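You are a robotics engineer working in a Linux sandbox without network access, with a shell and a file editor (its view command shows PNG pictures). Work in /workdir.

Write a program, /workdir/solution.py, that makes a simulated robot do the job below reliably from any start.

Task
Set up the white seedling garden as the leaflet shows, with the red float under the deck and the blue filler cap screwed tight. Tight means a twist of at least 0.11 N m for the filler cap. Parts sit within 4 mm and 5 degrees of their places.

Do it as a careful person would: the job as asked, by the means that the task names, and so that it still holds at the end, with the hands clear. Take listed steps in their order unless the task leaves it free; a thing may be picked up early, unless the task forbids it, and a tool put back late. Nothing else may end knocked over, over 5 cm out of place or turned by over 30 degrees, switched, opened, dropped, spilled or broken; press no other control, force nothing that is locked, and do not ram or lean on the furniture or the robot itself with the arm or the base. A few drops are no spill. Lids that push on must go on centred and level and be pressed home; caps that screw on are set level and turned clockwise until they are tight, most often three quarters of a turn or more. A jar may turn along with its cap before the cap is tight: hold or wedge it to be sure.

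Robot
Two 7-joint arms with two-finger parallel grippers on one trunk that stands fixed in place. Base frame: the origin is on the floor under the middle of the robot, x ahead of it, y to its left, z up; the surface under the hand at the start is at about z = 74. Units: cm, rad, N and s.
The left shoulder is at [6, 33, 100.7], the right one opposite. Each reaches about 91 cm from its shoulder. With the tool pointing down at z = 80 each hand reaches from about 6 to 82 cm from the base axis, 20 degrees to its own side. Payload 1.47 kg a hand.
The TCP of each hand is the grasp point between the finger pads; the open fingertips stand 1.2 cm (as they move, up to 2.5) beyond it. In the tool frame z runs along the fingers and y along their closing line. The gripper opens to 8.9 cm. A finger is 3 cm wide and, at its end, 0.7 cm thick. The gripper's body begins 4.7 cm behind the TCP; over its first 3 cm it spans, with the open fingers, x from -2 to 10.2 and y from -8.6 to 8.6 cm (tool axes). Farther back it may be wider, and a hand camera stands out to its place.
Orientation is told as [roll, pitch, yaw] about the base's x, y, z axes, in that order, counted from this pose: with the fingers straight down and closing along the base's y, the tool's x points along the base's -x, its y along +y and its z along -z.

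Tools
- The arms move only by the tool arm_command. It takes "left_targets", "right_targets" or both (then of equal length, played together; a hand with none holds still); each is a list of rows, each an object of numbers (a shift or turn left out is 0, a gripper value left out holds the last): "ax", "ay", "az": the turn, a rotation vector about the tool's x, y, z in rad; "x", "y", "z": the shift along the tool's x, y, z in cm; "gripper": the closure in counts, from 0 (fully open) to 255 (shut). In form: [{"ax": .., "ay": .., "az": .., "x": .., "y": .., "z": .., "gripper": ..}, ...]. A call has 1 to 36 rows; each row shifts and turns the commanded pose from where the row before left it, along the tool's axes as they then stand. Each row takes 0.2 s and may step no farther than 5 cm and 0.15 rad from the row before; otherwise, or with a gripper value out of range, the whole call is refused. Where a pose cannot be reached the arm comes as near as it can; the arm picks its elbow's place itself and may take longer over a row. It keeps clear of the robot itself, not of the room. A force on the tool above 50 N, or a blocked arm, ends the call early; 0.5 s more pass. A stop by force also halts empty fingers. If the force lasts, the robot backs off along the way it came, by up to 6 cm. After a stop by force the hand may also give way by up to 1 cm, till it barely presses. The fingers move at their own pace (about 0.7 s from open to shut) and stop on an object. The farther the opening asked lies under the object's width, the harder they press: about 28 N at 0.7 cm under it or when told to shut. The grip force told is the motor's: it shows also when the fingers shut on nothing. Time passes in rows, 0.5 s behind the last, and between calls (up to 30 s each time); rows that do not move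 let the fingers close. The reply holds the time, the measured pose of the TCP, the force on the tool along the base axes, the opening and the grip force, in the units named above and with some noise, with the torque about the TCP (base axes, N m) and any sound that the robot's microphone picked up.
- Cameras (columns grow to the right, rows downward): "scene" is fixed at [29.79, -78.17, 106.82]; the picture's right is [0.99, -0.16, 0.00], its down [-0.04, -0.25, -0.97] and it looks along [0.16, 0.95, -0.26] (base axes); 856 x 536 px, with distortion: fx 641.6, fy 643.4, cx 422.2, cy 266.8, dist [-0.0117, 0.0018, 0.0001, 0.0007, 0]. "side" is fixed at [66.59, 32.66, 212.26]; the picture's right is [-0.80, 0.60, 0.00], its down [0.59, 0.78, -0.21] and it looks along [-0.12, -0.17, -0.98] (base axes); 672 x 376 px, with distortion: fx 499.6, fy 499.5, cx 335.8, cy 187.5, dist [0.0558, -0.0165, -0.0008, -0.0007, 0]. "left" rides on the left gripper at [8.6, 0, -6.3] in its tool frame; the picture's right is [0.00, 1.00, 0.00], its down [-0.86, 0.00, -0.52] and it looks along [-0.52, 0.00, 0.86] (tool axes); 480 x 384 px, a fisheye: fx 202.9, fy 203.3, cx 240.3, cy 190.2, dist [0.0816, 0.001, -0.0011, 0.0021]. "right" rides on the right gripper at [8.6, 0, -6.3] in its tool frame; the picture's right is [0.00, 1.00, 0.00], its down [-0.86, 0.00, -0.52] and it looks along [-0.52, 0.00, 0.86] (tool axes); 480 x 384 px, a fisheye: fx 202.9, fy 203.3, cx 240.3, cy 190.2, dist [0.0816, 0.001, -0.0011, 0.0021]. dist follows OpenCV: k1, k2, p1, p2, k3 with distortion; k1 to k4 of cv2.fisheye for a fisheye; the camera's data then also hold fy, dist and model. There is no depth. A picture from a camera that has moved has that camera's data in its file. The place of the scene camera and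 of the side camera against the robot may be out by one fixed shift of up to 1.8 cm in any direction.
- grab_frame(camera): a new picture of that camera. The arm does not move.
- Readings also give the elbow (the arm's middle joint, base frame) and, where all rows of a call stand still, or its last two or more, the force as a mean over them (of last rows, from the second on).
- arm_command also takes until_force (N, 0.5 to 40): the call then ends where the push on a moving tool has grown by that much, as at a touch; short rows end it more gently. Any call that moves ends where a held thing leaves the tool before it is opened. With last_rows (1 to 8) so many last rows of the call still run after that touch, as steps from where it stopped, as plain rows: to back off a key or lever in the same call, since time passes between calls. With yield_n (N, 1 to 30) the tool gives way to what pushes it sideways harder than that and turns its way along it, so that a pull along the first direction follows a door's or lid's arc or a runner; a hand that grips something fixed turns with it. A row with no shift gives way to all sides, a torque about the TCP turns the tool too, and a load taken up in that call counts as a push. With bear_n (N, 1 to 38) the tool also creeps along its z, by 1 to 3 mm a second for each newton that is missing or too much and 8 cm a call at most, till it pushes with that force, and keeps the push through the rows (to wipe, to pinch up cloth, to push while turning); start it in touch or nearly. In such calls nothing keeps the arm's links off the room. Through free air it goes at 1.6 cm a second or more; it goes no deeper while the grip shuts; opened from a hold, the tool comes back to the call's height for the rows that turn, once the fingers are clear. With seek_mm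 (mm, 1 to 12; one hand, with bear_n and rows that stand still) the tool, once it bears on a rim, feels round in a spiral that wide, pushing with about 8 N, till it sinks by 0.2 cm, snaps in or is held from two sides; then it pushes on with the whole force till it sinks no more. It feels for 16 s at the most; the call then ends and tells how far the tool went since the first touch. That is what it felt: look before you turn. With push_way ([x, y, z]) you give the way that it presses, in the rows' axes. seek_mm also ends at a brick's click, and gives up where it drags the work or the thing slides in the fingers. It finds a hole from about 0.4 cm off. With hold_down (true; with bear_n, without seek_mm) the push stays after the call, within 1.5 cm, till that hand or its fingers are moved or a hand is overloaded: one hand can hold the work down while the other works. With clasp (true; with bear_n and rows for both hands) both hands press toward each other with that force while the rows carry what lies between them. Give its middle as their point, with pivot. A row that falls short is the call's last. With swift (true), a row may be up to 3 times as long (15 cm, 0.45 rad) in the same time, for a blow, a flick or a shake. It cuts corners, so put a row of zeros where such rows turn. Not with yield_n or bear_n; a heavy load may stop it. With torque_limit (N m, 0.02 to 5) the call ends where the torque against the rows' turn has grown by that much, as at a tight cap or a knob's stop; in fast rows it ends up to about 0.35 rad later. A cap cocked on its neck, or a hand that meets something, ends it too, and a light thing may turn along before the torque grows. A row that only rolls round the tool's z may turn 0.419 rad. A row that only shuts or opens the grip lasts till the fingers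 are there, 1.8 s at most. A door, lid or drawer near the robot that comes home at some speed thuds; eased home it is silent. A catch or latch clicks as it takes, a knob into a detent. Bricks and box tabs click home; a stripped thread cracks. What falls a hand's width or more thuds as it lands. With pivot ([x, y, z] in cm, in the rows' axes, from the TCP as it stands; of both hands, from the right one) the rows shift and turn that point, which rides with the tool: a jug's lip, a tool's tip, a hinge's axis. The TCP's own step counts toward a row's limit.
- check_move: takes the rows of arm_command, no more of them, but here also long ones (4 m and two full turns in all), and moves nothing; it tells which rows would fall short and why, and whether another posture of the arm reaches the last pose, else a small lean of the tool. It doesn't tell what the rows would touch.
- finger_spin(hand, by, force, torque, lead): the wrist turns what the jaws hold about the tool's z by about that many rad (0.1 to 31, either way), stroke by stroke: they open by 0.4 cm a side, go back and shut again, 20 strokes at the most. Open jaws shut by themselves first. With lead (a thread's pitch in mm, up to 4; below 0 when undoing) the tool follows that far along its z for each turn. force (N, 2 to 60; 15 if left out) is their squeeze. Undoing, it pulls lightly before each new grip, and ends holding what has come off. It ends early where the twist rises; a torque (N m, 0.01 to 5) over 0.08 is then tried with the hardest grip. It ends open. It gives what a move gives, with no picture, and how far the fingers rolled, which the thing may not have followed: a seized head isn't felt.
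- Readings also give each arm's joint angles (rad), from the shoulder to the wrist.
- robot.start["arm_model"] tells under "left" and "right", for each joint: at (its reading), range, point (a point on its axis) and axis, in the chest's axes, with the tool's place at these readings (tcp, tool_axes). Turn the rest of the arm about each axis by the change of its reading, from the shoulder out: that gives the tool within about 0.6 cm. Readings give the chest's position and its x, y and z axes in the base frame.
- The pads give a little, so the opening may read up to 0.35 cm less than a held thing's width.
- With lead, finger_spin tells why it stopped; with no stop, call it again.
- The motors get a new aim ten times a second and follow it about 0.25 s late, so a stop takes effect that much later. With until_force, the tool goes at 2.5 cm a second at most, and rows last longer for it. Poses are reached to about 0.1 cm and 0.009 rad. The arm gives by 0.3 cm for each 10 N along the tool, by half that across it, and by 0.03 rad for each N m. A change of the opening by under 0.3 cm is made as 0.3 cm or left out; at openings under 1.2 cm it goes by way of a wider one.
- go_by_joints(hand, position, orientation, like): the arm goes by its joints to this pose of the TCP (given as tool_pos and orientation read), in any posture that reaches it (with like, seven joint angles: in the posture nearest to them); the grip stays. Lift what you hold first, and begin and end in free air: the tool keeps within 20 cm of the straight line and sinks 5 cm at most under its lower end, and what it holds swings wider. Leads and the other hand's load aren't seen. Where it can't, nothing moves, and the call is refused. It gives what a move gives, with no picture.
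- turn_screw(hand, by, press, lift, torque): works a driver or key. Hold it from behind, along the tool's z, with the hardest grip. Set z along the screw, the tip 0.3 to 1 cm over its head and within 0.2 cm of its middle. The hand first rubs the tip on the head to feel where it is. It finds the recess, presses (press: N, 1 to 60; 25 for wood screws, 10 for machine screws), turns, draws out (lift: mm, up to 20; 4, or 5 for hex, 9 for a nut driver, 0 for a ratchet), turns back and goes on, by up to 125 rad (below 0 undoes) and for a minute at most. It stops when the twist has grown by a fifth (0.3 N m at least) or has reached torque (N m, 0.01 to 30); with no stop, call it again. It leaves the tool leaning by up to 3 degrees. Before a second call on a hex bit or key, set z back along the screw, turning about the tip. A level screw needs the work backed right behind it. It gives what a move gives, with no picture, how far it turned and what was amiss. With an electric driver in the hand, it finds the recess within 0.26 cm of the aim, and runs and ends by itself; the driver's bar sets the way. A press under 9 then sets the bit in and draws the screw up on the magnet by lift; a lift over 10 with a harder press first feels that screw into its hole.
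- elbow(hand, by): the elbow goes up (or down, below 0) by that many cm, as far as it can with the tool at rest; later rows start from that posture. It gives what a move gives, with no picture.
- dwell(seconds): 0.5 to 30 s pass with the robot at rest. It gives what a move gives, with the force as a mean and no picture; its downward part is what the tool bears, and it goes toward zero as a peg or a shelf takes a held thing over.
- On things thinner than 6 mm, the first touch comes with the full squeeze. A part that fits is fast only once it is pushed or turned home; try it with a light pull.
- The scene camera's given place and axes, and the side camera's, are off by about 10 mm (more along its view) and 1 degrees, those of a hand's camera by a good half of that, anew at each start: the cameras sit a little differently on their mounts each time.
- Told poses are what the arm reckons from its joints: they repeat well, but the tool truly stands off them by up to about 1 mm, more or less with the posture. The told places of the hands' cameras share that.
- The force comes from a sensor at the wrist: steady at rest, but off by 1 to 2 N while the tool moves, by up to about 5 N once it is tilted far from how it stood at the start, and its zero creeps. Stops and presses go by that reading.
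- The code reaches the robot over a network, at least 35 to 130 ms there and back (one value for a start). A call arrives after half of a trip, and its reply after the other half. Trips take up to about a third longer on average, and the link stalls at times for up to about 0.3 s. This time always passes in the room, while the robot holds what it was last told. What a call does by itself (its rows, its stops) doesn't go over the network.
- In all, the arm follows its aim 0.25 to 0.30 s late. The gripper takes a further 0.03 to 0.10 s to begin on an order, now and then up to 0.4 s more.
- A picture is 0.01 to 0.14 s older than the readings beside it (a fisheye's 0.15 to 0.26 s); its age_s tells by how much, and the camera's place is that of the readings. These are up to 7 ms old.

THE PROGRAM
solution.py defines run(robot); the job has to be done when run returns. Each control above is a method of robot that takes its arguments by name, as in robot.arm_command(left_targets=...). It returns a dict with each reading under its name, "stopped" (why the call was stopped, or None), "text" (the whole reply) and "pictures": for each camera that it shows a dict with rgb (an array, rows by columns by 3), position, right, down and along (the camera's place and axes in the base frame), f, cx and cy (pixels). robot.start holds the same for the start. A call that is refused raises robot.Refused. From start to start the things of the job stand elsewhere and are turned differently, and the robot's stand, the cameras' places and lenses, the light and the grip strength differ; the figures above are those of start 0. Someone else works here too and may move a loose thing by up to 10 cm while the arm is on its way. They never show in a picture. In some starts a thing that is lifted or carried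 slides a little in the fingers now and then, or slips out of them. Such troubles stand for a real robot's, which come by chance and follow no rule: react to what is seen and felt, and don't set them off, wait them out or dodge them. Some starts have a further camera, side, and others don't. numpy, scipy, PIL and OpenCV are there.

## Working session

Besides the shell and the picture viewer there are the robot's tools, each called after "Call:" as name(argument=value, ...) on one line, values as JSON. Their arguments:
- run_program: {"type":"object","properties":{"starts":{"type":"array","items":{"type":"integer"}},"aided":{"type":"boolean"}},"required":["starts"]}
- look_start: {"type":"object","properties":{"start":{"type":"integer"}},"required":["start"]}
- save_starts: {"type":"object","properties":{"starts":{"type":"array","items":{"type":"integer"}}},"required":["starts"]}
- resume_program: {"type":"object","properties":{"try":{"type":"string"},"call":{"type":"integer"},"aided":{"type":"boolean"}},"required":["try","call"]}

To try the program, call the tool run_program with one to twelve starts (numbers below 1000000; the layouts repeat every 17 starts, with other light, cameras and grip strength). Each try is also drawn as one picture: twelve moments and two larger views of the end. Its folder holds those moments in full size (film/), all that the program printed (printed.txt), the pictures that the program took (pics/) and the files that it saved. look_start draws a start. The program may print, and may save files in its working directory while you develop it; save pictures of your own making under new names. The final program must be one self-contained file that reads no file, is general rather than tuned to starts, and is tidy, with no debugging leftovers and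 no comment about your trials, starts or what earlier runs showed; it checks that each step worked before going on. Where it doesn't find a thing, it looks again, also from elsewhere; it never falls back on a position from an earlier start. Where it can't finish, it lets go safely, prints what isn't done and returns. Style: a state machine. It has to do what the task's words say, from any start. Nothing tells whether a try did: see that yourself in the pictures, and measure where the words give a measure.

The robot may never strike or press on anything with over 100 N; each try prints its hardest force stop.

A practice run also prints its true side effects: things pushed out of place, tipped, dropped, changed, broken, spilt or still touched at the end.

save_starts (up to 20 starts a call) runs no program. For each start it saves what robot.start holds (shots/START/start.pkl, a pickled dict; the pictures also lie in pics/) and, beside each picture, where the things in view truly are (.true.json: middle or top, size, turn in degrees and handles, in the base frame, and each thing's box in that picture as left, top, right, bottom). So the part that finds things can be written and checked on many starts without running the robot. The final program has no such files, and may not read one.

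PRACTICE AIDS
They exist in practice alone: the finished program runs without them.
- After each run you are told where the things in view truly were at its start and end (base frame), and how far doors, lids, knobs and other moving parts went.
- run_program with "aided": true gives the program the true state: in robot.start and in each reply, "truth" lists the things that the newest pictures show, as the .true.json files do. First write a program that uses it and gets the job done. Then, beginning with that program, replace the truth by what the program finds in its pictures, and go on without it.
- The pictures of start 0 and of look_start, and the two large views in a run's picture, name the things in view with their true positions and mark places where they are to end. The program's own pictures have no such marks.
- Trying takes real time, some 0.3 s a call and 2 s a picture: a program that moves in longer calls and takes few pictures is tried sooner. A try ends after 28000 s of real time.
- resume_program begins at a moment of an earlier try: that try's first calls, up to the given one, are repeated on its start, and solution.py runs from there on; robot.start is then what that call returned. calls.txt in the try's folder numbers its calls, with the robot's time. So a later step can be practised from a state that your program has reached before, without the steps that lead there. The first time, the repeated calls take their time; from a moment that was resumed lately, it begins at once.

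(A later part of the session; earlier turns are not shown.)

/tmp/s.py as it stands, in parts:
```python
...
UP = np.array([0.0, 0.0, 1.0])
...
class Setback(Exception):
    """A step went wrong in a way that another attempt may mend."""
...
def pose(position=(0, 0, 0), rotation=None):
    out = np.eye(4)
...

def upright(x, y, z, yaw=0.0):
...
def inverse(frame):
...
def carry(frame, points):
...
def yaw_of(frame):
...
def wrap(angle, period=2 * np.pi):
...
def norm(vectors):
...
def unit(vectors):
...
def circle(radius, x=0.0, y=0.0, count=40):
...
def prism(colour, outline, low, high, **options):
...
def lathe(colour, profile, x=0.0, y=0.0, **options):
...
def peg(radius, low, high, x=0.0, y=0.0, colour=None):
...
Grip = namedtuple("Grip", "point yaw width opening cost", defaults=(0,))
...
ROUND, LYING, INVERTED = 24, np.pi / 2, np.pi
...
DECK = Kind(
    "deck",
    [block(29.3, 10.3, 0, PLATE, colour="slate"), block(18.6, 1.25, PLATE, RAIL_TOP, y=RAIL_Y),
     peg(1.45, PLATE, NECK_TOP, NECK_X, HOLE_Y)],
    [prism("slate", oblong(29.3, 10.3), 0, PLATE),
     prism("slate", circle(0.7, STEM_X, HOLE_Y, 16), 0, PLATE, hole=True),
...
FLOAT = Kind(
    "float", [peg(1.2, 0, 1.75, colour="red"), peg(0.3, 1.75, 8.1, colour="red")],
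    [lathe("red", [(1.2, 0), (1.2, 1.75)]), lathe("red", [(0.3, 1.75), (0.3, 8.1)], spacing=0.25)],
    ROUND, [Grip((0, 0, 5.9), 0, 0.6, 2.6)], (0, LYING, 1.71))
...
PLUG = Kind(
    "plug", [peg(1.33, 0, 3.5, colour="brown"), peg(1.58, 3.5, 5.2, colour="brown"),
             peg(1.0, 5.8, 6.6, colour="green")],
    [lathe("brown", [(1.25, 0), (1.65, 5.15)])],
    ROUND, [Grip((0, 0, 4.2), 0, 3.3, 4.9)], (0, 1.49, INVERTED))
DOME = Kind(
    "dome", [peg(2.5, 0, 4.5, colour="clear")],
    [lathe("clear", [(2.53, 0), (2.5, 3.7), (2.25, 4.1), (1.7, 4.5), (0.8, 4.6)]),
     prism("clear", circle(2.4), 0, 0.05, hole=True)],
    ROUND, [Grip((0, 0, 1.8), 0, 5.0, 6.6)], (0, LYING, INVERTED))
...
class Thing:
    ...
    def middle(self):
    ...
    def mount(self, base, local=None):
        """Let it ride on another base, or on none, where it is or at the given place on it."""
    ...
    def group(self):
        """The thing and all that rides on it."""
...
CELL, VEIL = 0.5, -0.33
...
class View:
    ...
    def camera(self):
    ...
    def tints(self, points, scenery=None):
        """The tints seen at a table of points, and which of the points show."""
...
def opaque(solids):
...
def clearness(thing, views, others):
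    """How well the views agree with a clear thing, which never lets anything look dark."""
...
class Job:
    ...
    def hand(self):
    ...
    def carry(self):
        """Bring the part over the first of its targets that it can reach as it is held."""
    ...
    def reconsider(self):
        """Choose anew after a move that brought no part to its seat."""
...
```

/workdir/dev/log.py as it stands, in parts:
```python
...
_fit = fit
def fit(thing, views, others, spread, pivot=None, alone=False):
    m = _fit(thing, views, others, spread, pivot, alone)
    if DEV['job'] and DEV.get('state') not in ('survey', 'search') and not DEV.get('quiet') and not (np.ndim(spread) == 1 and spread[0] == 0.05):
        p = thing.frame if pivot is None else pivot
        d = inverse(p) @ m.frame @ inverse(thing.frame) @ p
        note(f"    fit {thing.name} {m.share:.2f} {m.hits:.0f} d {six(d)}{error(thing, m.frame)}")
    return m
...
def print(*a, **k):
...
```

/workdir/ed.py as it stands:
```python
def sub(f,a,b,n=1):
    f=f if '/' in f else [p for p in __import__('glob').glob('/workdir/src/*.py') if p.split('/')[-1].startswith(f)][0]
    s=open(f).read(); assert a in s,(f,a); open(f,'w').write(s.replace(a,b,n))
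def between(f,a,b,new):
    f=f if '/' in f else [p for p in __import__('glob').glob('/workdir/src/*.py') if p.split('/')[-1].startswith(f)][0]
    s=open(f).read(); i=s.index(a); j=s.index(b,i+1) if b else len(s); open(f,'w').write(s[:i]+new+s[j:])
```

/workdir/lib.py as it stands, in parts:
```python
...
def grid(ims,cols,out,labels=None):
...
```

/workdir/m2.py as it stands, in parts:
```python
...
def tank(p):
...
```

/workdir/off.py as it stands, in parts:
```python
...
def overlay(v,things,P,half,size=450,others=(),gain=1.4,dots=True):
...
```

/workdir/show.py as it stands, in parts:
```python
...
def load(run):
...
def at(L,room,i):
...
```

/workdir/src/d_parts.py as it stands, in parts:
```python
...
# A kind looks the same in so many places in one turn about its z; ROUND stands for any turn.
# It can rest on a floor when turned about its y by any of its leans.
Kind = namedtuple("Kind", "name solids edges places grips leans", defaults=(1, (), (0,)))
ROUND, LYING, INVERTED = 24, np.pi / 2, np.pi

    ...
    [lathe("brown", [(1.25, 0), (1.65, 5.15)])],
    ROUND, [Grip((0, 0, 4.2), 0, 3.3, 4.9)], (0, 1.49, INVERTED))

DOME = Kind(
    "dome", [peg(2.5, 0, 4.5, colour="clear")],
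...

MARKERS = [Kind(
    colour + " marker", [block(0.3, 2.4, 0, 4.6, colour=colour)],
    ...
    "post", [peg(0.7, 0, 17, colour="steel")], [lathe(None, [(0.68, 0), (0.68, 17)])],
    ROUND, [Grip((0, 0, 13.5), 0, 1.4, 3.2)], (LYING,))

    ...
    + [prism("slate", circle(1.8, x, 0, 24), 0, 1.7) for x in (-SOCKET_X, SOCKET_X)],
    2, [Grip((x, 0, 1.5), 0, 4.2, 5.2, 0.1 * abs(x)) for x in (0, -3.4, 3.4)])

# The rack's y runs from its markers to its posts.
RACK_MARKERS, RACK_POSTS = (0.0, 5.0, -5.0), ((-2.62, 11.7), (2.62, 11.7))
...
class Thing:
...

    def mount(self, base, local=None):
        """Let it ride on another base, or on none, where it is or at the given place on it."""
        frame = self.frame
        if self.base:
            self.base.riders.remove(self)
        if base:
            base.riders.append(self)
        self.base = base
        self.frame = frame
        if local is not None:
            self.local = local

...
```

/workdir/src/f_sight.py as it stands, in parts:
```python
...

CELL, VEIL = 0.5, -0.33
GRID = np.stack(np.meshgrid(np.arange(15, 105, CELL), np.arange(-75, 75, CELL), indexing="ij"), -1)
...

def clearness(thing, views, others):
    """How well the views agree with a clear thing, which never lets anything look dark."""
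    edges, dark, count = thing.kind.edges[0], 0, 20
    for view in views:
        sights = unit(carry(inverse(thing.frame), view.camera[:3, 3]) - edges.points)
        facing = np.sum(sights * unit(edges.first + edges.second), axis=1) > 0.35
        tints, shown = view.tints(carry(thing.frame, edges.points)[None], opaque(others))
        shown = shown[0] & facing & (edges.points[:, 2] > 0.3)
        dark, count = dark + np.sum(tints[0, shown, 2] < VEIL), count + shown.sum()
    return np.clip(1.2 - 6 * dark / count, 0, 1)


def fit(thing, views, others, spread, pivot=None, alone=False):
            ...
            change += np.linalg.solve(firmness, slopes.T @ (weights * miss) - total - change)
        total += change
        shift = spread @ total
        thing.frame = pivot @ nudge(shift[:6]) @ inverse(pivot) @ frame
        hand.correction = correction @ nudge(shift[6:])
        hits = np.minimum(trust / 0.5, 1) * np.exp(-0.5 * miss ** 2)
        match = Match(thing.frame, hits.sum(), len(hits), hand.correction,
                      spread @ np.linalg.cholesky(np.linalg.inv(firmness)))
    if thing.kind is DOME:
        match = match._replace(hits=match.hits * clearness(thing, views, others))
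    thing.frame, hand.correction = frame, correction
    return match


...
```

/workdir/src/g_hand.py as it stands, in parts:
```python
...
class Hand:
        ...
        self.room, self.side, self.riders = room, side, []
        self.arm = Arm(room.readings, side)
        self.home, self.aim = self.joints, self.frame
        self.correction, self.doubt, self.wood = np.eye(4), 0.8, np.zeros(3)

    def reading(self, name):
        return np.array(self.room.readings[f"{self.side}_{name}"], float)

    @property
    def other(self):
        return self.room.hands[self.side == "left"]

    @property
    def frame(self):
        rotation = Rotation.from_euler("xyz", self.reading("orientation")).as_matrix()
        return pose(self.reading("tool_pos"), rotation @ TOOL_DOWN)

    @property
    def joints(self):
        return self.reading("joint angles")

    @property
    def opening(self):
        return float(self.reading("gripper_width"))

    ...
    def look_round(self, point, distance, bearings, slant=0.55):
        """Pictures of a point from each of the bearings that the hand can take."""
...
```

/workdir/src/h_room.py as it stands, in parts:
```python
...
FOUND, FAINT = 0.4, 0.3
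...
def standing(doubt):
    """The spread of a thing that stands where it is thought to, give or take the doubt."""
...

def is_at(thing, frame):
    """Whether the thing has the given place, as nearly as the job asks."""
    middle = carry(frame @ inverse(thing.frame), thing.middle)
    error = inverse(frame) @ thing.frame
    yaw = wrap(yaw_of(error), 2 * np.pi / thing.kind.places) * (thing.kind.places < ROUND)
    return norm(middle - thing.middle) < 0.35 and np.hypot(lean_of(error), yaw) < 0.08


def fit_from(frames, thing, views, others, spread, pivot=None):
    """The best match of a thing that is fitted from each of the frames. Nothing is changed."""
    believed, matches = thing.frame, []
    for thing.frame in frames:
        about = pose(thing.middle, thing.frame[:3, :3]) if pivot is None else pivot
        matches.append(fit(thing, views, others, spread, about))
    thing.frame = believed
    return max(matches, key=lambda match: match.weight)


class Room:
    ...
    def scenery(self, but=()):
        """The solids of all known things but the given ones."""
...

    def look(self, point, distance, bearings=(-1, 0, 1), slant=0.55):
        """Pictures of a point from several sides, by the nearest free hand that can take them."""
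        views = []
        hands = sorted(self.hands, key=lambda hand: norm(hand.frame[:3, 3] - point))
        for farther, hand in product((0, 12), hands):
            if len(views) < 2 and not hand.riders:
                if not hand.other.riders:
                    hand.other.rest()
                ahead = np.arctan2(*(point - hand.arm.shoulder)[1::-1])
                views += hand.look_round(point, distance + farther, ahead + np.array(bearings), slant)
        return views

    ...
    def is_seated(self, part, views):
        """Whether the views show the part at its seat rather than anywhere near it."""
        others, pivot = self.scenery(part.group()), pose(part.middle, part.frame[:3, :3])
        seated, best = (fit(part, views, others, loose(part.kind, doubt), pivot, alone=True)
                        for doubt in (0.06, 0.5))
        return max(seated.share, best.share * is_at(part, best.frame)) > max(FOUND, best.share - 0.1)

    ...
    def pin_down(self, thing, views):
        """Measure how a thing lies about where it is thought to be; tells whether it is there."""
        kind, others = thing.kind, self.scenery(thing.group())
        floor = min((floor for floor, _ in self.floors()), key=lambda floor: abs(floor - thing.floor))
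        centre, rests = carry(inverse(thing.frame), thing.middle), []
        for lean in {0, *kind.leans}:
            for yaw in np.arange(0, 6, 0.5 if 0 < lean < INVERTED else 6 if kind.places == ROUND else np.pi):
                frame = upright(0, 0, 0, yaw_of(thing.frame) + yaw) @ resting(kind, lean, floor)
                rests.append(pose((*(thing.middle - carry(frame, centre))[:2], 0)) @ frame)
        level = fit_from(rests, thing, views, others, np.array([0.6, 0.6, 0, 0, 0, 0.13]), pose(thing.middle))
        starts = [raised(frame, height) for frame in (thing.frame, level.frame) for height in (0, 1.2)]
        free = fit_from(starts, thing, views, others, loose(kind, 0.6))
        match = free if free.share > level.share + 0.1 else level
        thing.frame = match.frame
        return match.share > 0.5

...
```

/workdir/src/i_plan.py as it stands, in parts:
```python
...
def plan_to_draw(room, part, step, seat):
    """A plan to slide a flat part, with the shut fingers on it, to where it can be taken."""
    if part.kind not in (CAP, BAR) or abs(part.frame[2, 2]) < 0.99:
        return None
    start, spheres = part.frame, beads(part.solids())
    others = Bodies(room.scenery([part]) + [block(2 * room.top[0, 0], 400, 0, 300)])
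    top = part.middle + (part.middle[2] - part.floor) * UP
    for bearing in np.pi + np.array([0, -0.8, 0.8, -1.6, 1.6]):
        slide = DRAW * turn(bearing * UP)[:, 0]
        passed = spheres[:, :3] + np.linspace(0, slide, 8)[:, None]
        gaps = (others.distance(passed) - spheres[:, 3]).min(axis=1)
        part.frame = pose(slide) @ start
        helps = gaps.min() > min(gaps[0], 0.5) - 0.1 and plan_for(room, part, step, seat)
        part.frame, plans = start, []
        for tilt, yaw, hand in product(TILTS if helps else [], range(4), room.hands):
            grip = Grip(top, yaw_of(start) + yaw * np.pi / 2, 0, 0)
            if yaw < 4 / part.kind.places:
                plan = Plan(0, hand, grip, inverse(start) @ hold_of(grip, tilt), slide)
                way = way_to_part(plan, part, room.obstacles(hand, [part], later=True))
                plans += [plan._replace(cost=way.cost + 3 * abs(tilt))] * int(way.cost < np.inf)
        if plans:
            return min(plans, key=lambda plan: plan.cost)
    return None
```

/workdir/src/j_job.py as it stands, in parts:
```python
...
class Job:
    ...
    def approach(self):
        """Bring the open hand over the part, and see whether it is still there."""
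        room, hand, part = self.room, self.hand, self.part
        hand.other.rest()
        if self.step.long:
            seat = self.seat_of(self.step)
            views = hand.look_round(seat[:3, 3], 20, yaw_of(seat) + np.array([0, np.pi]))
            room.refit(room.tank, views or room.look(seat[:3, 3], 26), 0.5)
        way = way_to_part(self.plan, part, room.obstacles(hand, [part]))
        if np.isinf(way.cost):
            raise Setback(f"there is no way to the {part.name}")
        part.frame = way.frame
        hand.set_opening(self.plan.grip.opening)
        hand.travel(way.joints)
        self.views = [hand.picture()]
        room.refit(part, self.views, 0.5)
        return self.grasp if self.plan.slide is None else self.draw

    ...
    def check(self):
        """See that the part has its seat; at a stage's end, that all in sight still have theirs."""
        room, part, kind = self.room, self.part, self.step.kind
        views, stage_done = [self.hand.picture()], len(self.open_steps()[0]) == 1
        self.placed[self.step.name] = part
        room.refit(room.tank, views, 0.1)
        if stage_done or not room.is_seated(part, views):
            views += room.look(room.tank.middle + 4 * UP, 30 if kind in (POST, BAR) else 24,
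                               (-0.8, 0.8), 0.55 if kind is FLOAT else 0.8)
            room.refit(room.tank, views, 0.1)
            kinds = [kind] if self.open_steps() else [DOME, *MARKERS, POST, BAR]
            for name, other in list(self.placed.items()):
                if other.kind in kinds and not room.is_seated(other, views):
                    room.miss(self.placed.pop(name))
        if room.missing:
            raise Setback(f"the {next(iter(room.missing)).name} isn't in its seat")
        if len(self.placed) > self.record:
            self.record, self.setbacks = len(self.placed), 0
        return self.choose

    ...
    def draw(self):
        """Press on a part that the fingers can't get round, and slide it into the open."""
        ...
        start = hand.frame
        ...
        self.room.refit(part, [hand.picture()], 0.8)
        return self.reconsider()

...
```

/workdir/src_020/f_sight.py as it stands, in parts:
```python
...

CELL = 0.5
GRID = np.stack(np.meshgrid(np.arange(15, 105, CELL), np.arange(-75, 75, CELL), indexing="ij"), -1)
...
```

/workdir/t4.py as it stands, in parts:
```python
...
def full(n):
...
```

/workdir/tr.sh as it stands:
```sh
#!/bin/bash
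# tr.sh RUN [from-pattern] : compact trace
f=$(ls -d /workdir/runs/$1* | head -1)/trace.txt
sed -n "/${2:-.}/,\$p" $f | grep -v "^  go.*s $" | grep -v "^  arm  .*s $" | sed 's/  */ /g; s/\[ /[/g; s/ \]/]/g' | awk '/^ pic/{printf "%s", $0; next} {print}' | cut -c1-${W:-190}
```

```bash
cd /workdir && cat > w8.py <<'E'
from show import *
rows=[]; ims=[]
for run in sys.argv[1:]:
    L,S,room=load(run)
    for i in range(17,len(L),2):
        v=at(L,room,i); T=L[i][2]['truth']; T=T['things'] if isinstance(T,dict) else T
        if any(t.kind is DOME and t.base for t in room.things): break
        for p in [t for t in room.things if t.kind is PLUG]:
            if not any('plug' in t['name'] and norm(carry(p.frame,(0,0,2.6))-t['centre'])<.3 for t in T) or norm(p.middle-v.camera[:3,3])>45: continue
            P=carry(p.frame,np.c_[circle(.6,count=12),np.full(12,6.2)]); t,s=v.tints(P[None],opaque(room.scenery([p])))
            if s.all():
                g=t[0,:,1]-t[0,:,0]; rows.append([np.mean(g>.35),np.mean(g>.25),g.mean(),g.max()])
                if rows[-1][0]<.3 and len(ims)<8: ims.append(overlay(v,[p],p.middle+2*UP,4,200,[],1.2,True)); print(run,i,np.round(rows[-1],2))
print(len(rows)); print(np.percentile(rows,[0,2,10,50],0))
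if ims: lib.grid(ims,8,'v/a.png')
E
python3 w8.py 026_start73 026_start74 026_start77 026_start78 026_start76
```

```text
026_start74 81 [0.08 0.25 0.21 0.44]
163
[[0.08 0.25 0.21 0.44]
 [0.69 0.85 0.49 0.79]
 [1.   1.   0.64 0.87]
 [1.   1.   0.98 1.22]]
```

View /workdir/v/a.png

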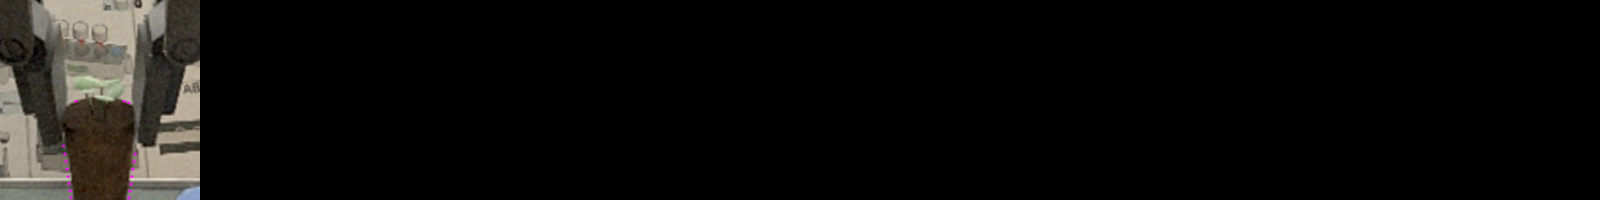

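```bash
cd /workdir && python3 - <<'E'
from ed import *
sub('d','''# It can rest on a floor when turned about its y by any of its leans.
Kind = namedtuple("Kind", "name solids edges places grips leans", defaults=(1, (), (0,)))
''','''# It can rest on a floor when turned about its y by any of its leans. It counts as seen where
# the least share of its edges is found.
Kind = namedtuple("Kind", "name solids edges places grips leans least tell",
                  defaults=(1, (), (0,), 0.4, None))
# A tell bears out a part whose edges could be mistaken. Of its points that face a camera, a
# share above low must have tints that pass the test, and a share above high leaves no doubt.
Tell = namedtuple("Tell", "points normals test low high")
''')
sub('d','''    ROUND, [Grip((0, 0, 4.2), 0, 3.3, 4.9)], (0, 1.49, INVERTED))
''','''    ROUND, [Grip((0, 0, 4.2), 0, 3.3, 4.9)], (0, 1.49, INVERTED),
    tell=Tell(np.c_[circle(0.6, count=12), np.full(12, 6.2)], 0.8 * UP,
              lambda tints: tints[:, 1] - tints[:, 0] > 0.25, 0.1, 0.35))
''')
between('d','DOME = Kind(','MARKERS =','''# All shows through a dome, but nothing looks dark.
SHELL = lathe("clear", [(2.53, 0), (2.5, 3.7), (2.25, 4.1), (1.7, 4.5), (0.8, 4.6)])
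DOME = Kind(
    "dome", [peg(2.5, 0, 4.5, colour="clear")],
    [SHELL, prism("clear", circle(2.4), 0, 0.05, hole=True)],
    ROUND, [Grip((0, 0, 1.8), 0, 5.0, 6.6)], (0, LYING, INVERTED),
    tell=Tell(SHELL.points, unit(SHELL.first + SHELL.second) * (SHELL.points[:, 2:] > 0.3),
              lambda tints: tints[:, 2] > -0.33, 0.8, 0.97))

''')
sub('d','ROUND, [Grip((0, 0, 13.5), 0, 1.4, 3.2)], (LYING,))','ROUND, [Grip((0, 0, 13.5), 0, 1.4, 3.2)], (LYING,), 0.5)')
sub('d','for x in (0, -3.4, 3.4)])\n\n# The rack','for x in (0, -3.4, 3.4)], least=0.28)\n\n# The rack')
between('d','    @property\n    def floor(self):','    def mount(','''    @property
    def outline(self):
        return carry(self.frame, np.vstack([edges.points for edges in self.kind.edges]))

    @property
    def floor(self):
        return self.outline[:, 2].min()

''')
sub('f','CELL, VEIL = 0.5, -0.33','CELL = 0.5')
between('f','def clearness(','def fit(','''def credit(thing, views, others):
    """How far the views bear a thing out by its kind's tell, from 0 to 1."""
    tell, passed = thing.kind.tell, [True] * 2
    for view in views:
        sights = unit(carry(inverse(thing.frame), view.camera[:3, 3]) - tell.points)
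        tints, shown = view.tints(carry(thing.frame, tell.points)[None], opaque(others))
        passed.extend(tell.test(tints[0, shown[0] & (np.sum(sights * tell.normals, axis=1) > 0.35)]))
    return np.interp(np.mean(passed), (tell.low, tell.high), (0, 1))


''')
sub('f','''    if thing.kind is DOME:
        match = match._replace(hits=match.hits * clearness(thing, views, others))''','''    if thing.kind.tell:
        match = match._replace(hits=match.hits * credit(thing, views, others))''')
between('h','def is_at(','def fit_from(','''def is_at(thing, frame):
    """Whether the thing has the given place, or one that looks the same."""
    yaw = yaw_of(inverse(frame) @ thing.frame)
    alike = yaw - wrap(yaw, 2 * np.pi / thing.kind.places) * (thing.kind.places < ROUND)
    moved = carry(frame @ upright(0, 0, 0, alike) @ inverse(thing.frame), thing.outline)
    return norm(moved - thing.outline).max() < 0.6


''')
sub('h','''        return max(seated.share, best.share * is_at(part, best.frame)) > max(FOUND, best.share - 0.1)''','''        share = max(seated.share, best.share * is_at(part, best.frame))
        return share > max(part.kind.least, best.share - 0.15)''')
sub('h','return match.share > 0.5','return match.share > kind.least + 0.1')
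sub('h','bearings=(-1, 0, 1), slant=0.55):','bearings=(-1, 0, 1), slant=0.55, ahead=None):')
sub('h','''                ahead = np.arctan2(*(point - hand.arm.shoulder)[1::-1])
                views += hand.look_round(point, distance + farther, ahead + np.array(bearings), slant)''','''                middle = np.arctan2(*(point - hand.arm.shoulder)[1::-1]) if ahead is None else ahead
                views += hand.look_round(point, distance + farther, middle + np.array(bearings), slant)''')
sub('i','''    top = part.middle + (part.middle[2] - part.floor) * UP
''','''    top = np.r_[part.middle[:2], part.outline[:, 2].max()]
''')
sub('j','''                               (-0.8, 0.8), 0.55 if kind is FLOAT else 0.8)''','''                               (-0.6, 0.6), 0.55 if kind is FLOAT else 0.8,
                               wrap(yaw_of(room.tank.frame) + np.pi / 2, np.pi))''')
sub('j','''            raise Setback(f"there is no way to the {part.name}")''','''            return self.reconsider()''')
E
W=170 ./tr.sh 026_start74 'purple' | grep -v "^\[.*CARRY" | head -42
```

```text
[627] APPROACH t=942 purple marker [64.3 -20.49] right cost 1.5 tilt 0.30
 pic 125 fit rack 0.69 451 d [-0.02 0. 0. 0. 0. -0.36]
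 fit purple marker 0.89 47 d [0. 0. 0. 0. 0. 0.01] e [-0. 0. -0.]
[631] GRASP t=950
 arm {'until_force': 4.0} [63.8,-20.46,84.1] m[0.01 0.02 -0.02] F [0.0,0.0,-0.8] T [0.0,-0.04,0.01] w 3.79 g 0.0 el -35.4 2.2s 
 pic 126 fit rack 0.67 789 d [-0.01 -0. 0. 0. 0. 0.01]
 fit purple marker 0.89 92 d [-0.01 -0. -0. 0. 0. 0.] e [-0. -0. -0.]
 arm {'until_force': 4.0} [63.75,-20.45,80.64] m[-0.02 0.04 0.02] F [0.1,-0.1,-0.5] T [0.02,-0.01,0.01] w 3.79 g 0.0 el -35.41 2.3s 
 pic 127 fit rack 0.66 1088 d [-0. 0. 0. 0. 0. 0.04]
 fit purple marker 0.83 127 d [-0. 0.01 -0. 0. 0. 0.] e [-0. 0. -0.]
[645] AIM t=966
 pic 128 fit purple marker 0.79 35 d [-0.02 0.03 -0.01 -0.03 -0.1 0.] e [-0.1 0. 0.]
 fit tank 0.56 198 d [0.16 0.03 0. 0. 0. 0.08] e [0.3 0.1 0.]
 arm {'until_force': 4.0} [69.02,4.9,87.98] m[-0.03 -0.02 -0.03] F [-0.2,-0.2,-0.9] T [0.03,-0.06,0.01] w 2.39 g 28.3 el -18.51 1.8s 
 pic 129 fit purple marker 0.78 65 d [-0.01 0.02 0. -0.02 0.1 -0.] e [-0. -0. 0.]
 fit tank 0.56 385 d [0. 0.02 0. 0. 0. 0.02] e [0.3 0.1 0.]
 arm {'until_force': 4.0} [69.03,4.91,88.03] m[-0.02 -0.01 0.02] F [-0.3,-0.1,-1.0] T [0.01,-0.07,0.01] w 2.39 g 28.5 el -18.51 1.1s 
[651] SEAT t=971
 arm {'until_force': 4.0} [69.07,4.95,87.33] m[0.02 0.03 1.62] F [0.4,-0.1,-0.1] T [-0.01,0.02,0.0] w 2.39 g 28.0 el -18.4 2.1s stopped in row 7 ): the force on the tool 
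 arm {'bear_n': 5} [69.13,4.99,87.32] m[0.06 0.04 -0.01] F [-1.3,-0.9,5.8] T [-0.1,0.04,-0.02] w 2.39 g 28.2 el -18.4 1.4s 
[655] AIM t=978
 pic 130 fit purple marker 0.73 32 d [0. 0.02 -0. -0.03 0.18 0.01] e [-0.1 -0. 0.1]
 best purple marker 0.75 34 d [0.08 0.03 0.16 -0.04 -1.93 0.01] lean 0.03 e [0. 0. -0.1]
 fit tank 0.53 187 d [0.01 0.04 0. 0. 0. -0.05] e [0.3 0.1 0.]
 arm {'until_force': 4.0} [69.26,4.97,88.09] m[0.05 0.04 0.08] F [0.1,0.0,-1.1] T [0.0,-0.02,-0.01] w 2.39 g 28.4 el -18.62 1.6s 
 pic 131 fit purple marker 0.76 63 d [0. 0. -0.01 -0.01 0.09 0.] e [-0.1 0. 0.]
 fit tank 0.54 374 d [0. -0.02 0. 0. 0. 0.02] e [0.3 0.1 0.]
 arm {'until_force': 4.0} [69.24,4.96,88.05] m[0.03 0.05 0.04] F [0.2,0.1,-0.8] T [-0.02,0.01,-0.02] w 2.39 g 27.5 el -18.62 1.1s 
[661] SEAT t=982
 arm {'until_force': 4.0} [69.28,4.97,87.32] m[0.07 0.06 1.61] F [0.1,-0.4,-0.1] T [0.05,-0.01,0.01] w 2.39 g 27.8 el -18.5 2.0s stopped in row 7 ): the force on the tool
 arm {'bear_n': 5} [69.31,4.98,87.31] m[0.03 0.01 -0.01] F [-1.7,-1.2,5.7] T [-0.03,0.01,-0.01] w 2.39 g 27.8 el -18.53 1.5s 
[665] AIM t=988
 pic 132 fit purple marker 0.82 35 d [-0.01 -0.01 -0.01 0.03 0.06 -0.01] e [0. 0. 0.1]
 fit tank 0.55 193 d [-0.02 -0.02 0. 0. 0. -0.03] e [0.3 0.1 0.]
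 arm {'until_force': 4.0} [68.86,5.0,88.01] m[-0.03 0.09 0.01] F [0.3,0.0,-1.0] T [0.0,0.02,0.0] w 2.39 g 27.9 el -18.71 1.5s 
 pic 133 fit purple marker 0.78 65 d [-0.01 0.01 0.02 0. -0.21 -0.] e [0. -0. 0.]
 fit tank 0.55 380 d [0.01 0.02 0. 0. 0. 0.02] e [0.3 0.1 0.]
 arm {'until_force': 4.0} [68.87,4.99,88.04] m[-0.01 0.07 0.03] F [0.3,0.0,-1.0] T [0.01,0.02,0.0] w 2.39 g 27.9 el -18.71 1.1s 
[671] SEAT t=993
 arm {'until_force': 4.0} [68.82,4.91,86.13] m[-0.06 -0.01 0.42] F [0.3,-0.3,-0.7] T [-0.02,-0.03,-0.01] w 2.39 g 27.8 el -18.59 3.3s stopped in row 12d): the force on th
 arm {'bear_n': 5} [68.83,4.91,86.12] m[0.01 0. -0.01] F [-1.9,-2.4,6.3] T [-0.1,0.03,0.0] w 2.39 g 27.5 el -18.61 1.5s 
[674] RELEASE t=999 off [-0.24 -0.03 0.01 -0.11 0.13 -0.26]
```

```bash
cd /workdir && cat > w5.py <<'E'
from show import *
ims=[]
for run,i in (('026_start74',129),('026_start74',120)):
    L,S,room=load(run); v=at(L,room,i); t=room.tank; d=[r for r in t.riders if r.kind is DECK][0]
    ims.append(overlay(v,[t],carry(d.frame,(0,-2,1)),11,800,room.scenery(t.group()),1.3,True))
    m=fit(d,[v],room.scenery(d.group()),standing(.3),pose(d.middle),alone=True); print(m.share,m.frame[:3,3],d.frame[:3,3])
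lib.grid(ims,2,'v/a.png')
E
python3 w5.py
```

```text
0.4325570839168753 [73.12  4.84 80.  ] [73.37  4.88 80.  ]
0.855724565275235 [73.12  4.81 80.  ] [73.06  4.81 80.  ]
```

View /workdir/v/a.png

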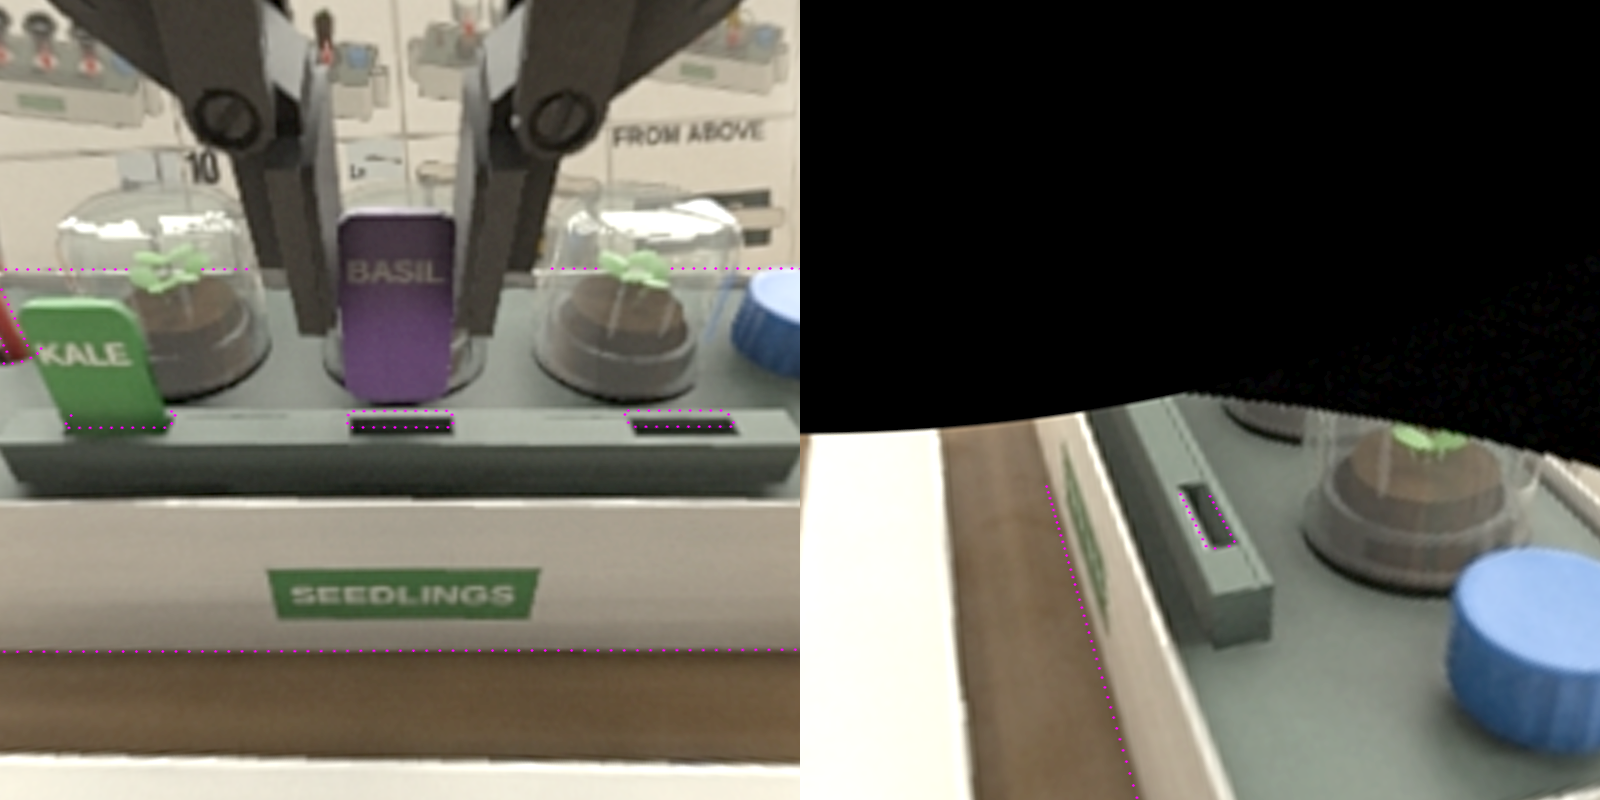

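```bash
cd /workdir && ls && wc -l src/*.py
```

```text
__pycache__
base0.py
build.sh
c1.py
dev
ed.py
fake.py
lay.py
lib.py
m1.py
m2.py
m3.py
mont.py
o1.txt
o2.txt
off.py
p004.pkl
pics
plans.py
resume.py
rooms.pkl
rooms.py
runs
shapefit.py
shots
show.py
solution.py
src
src_020
start0
sum.py
surv.py
t1.py
t2.py
t3.py
t4.py
t5.py
t6.py
t7.py
t8.py
t9.py
tr.sh
u1.py
u2.py
u3.py
u4.py
v
vis0.py
w1.py
w2.py
w3.py
w4.py
w5.py
w6.py
w7.py
w8.py
   92 src/a_head.py
   73 src/b_shape.py
   67 src/c_solid.py
  196 src/d_parts.py
  120 src/e_arm.py
  253 src/f_sight.py
  290 src/g_hand.py
  246 src/h_room.py
  147 src/i_plan.py
  408 src/j_job.py
 1892 total
```

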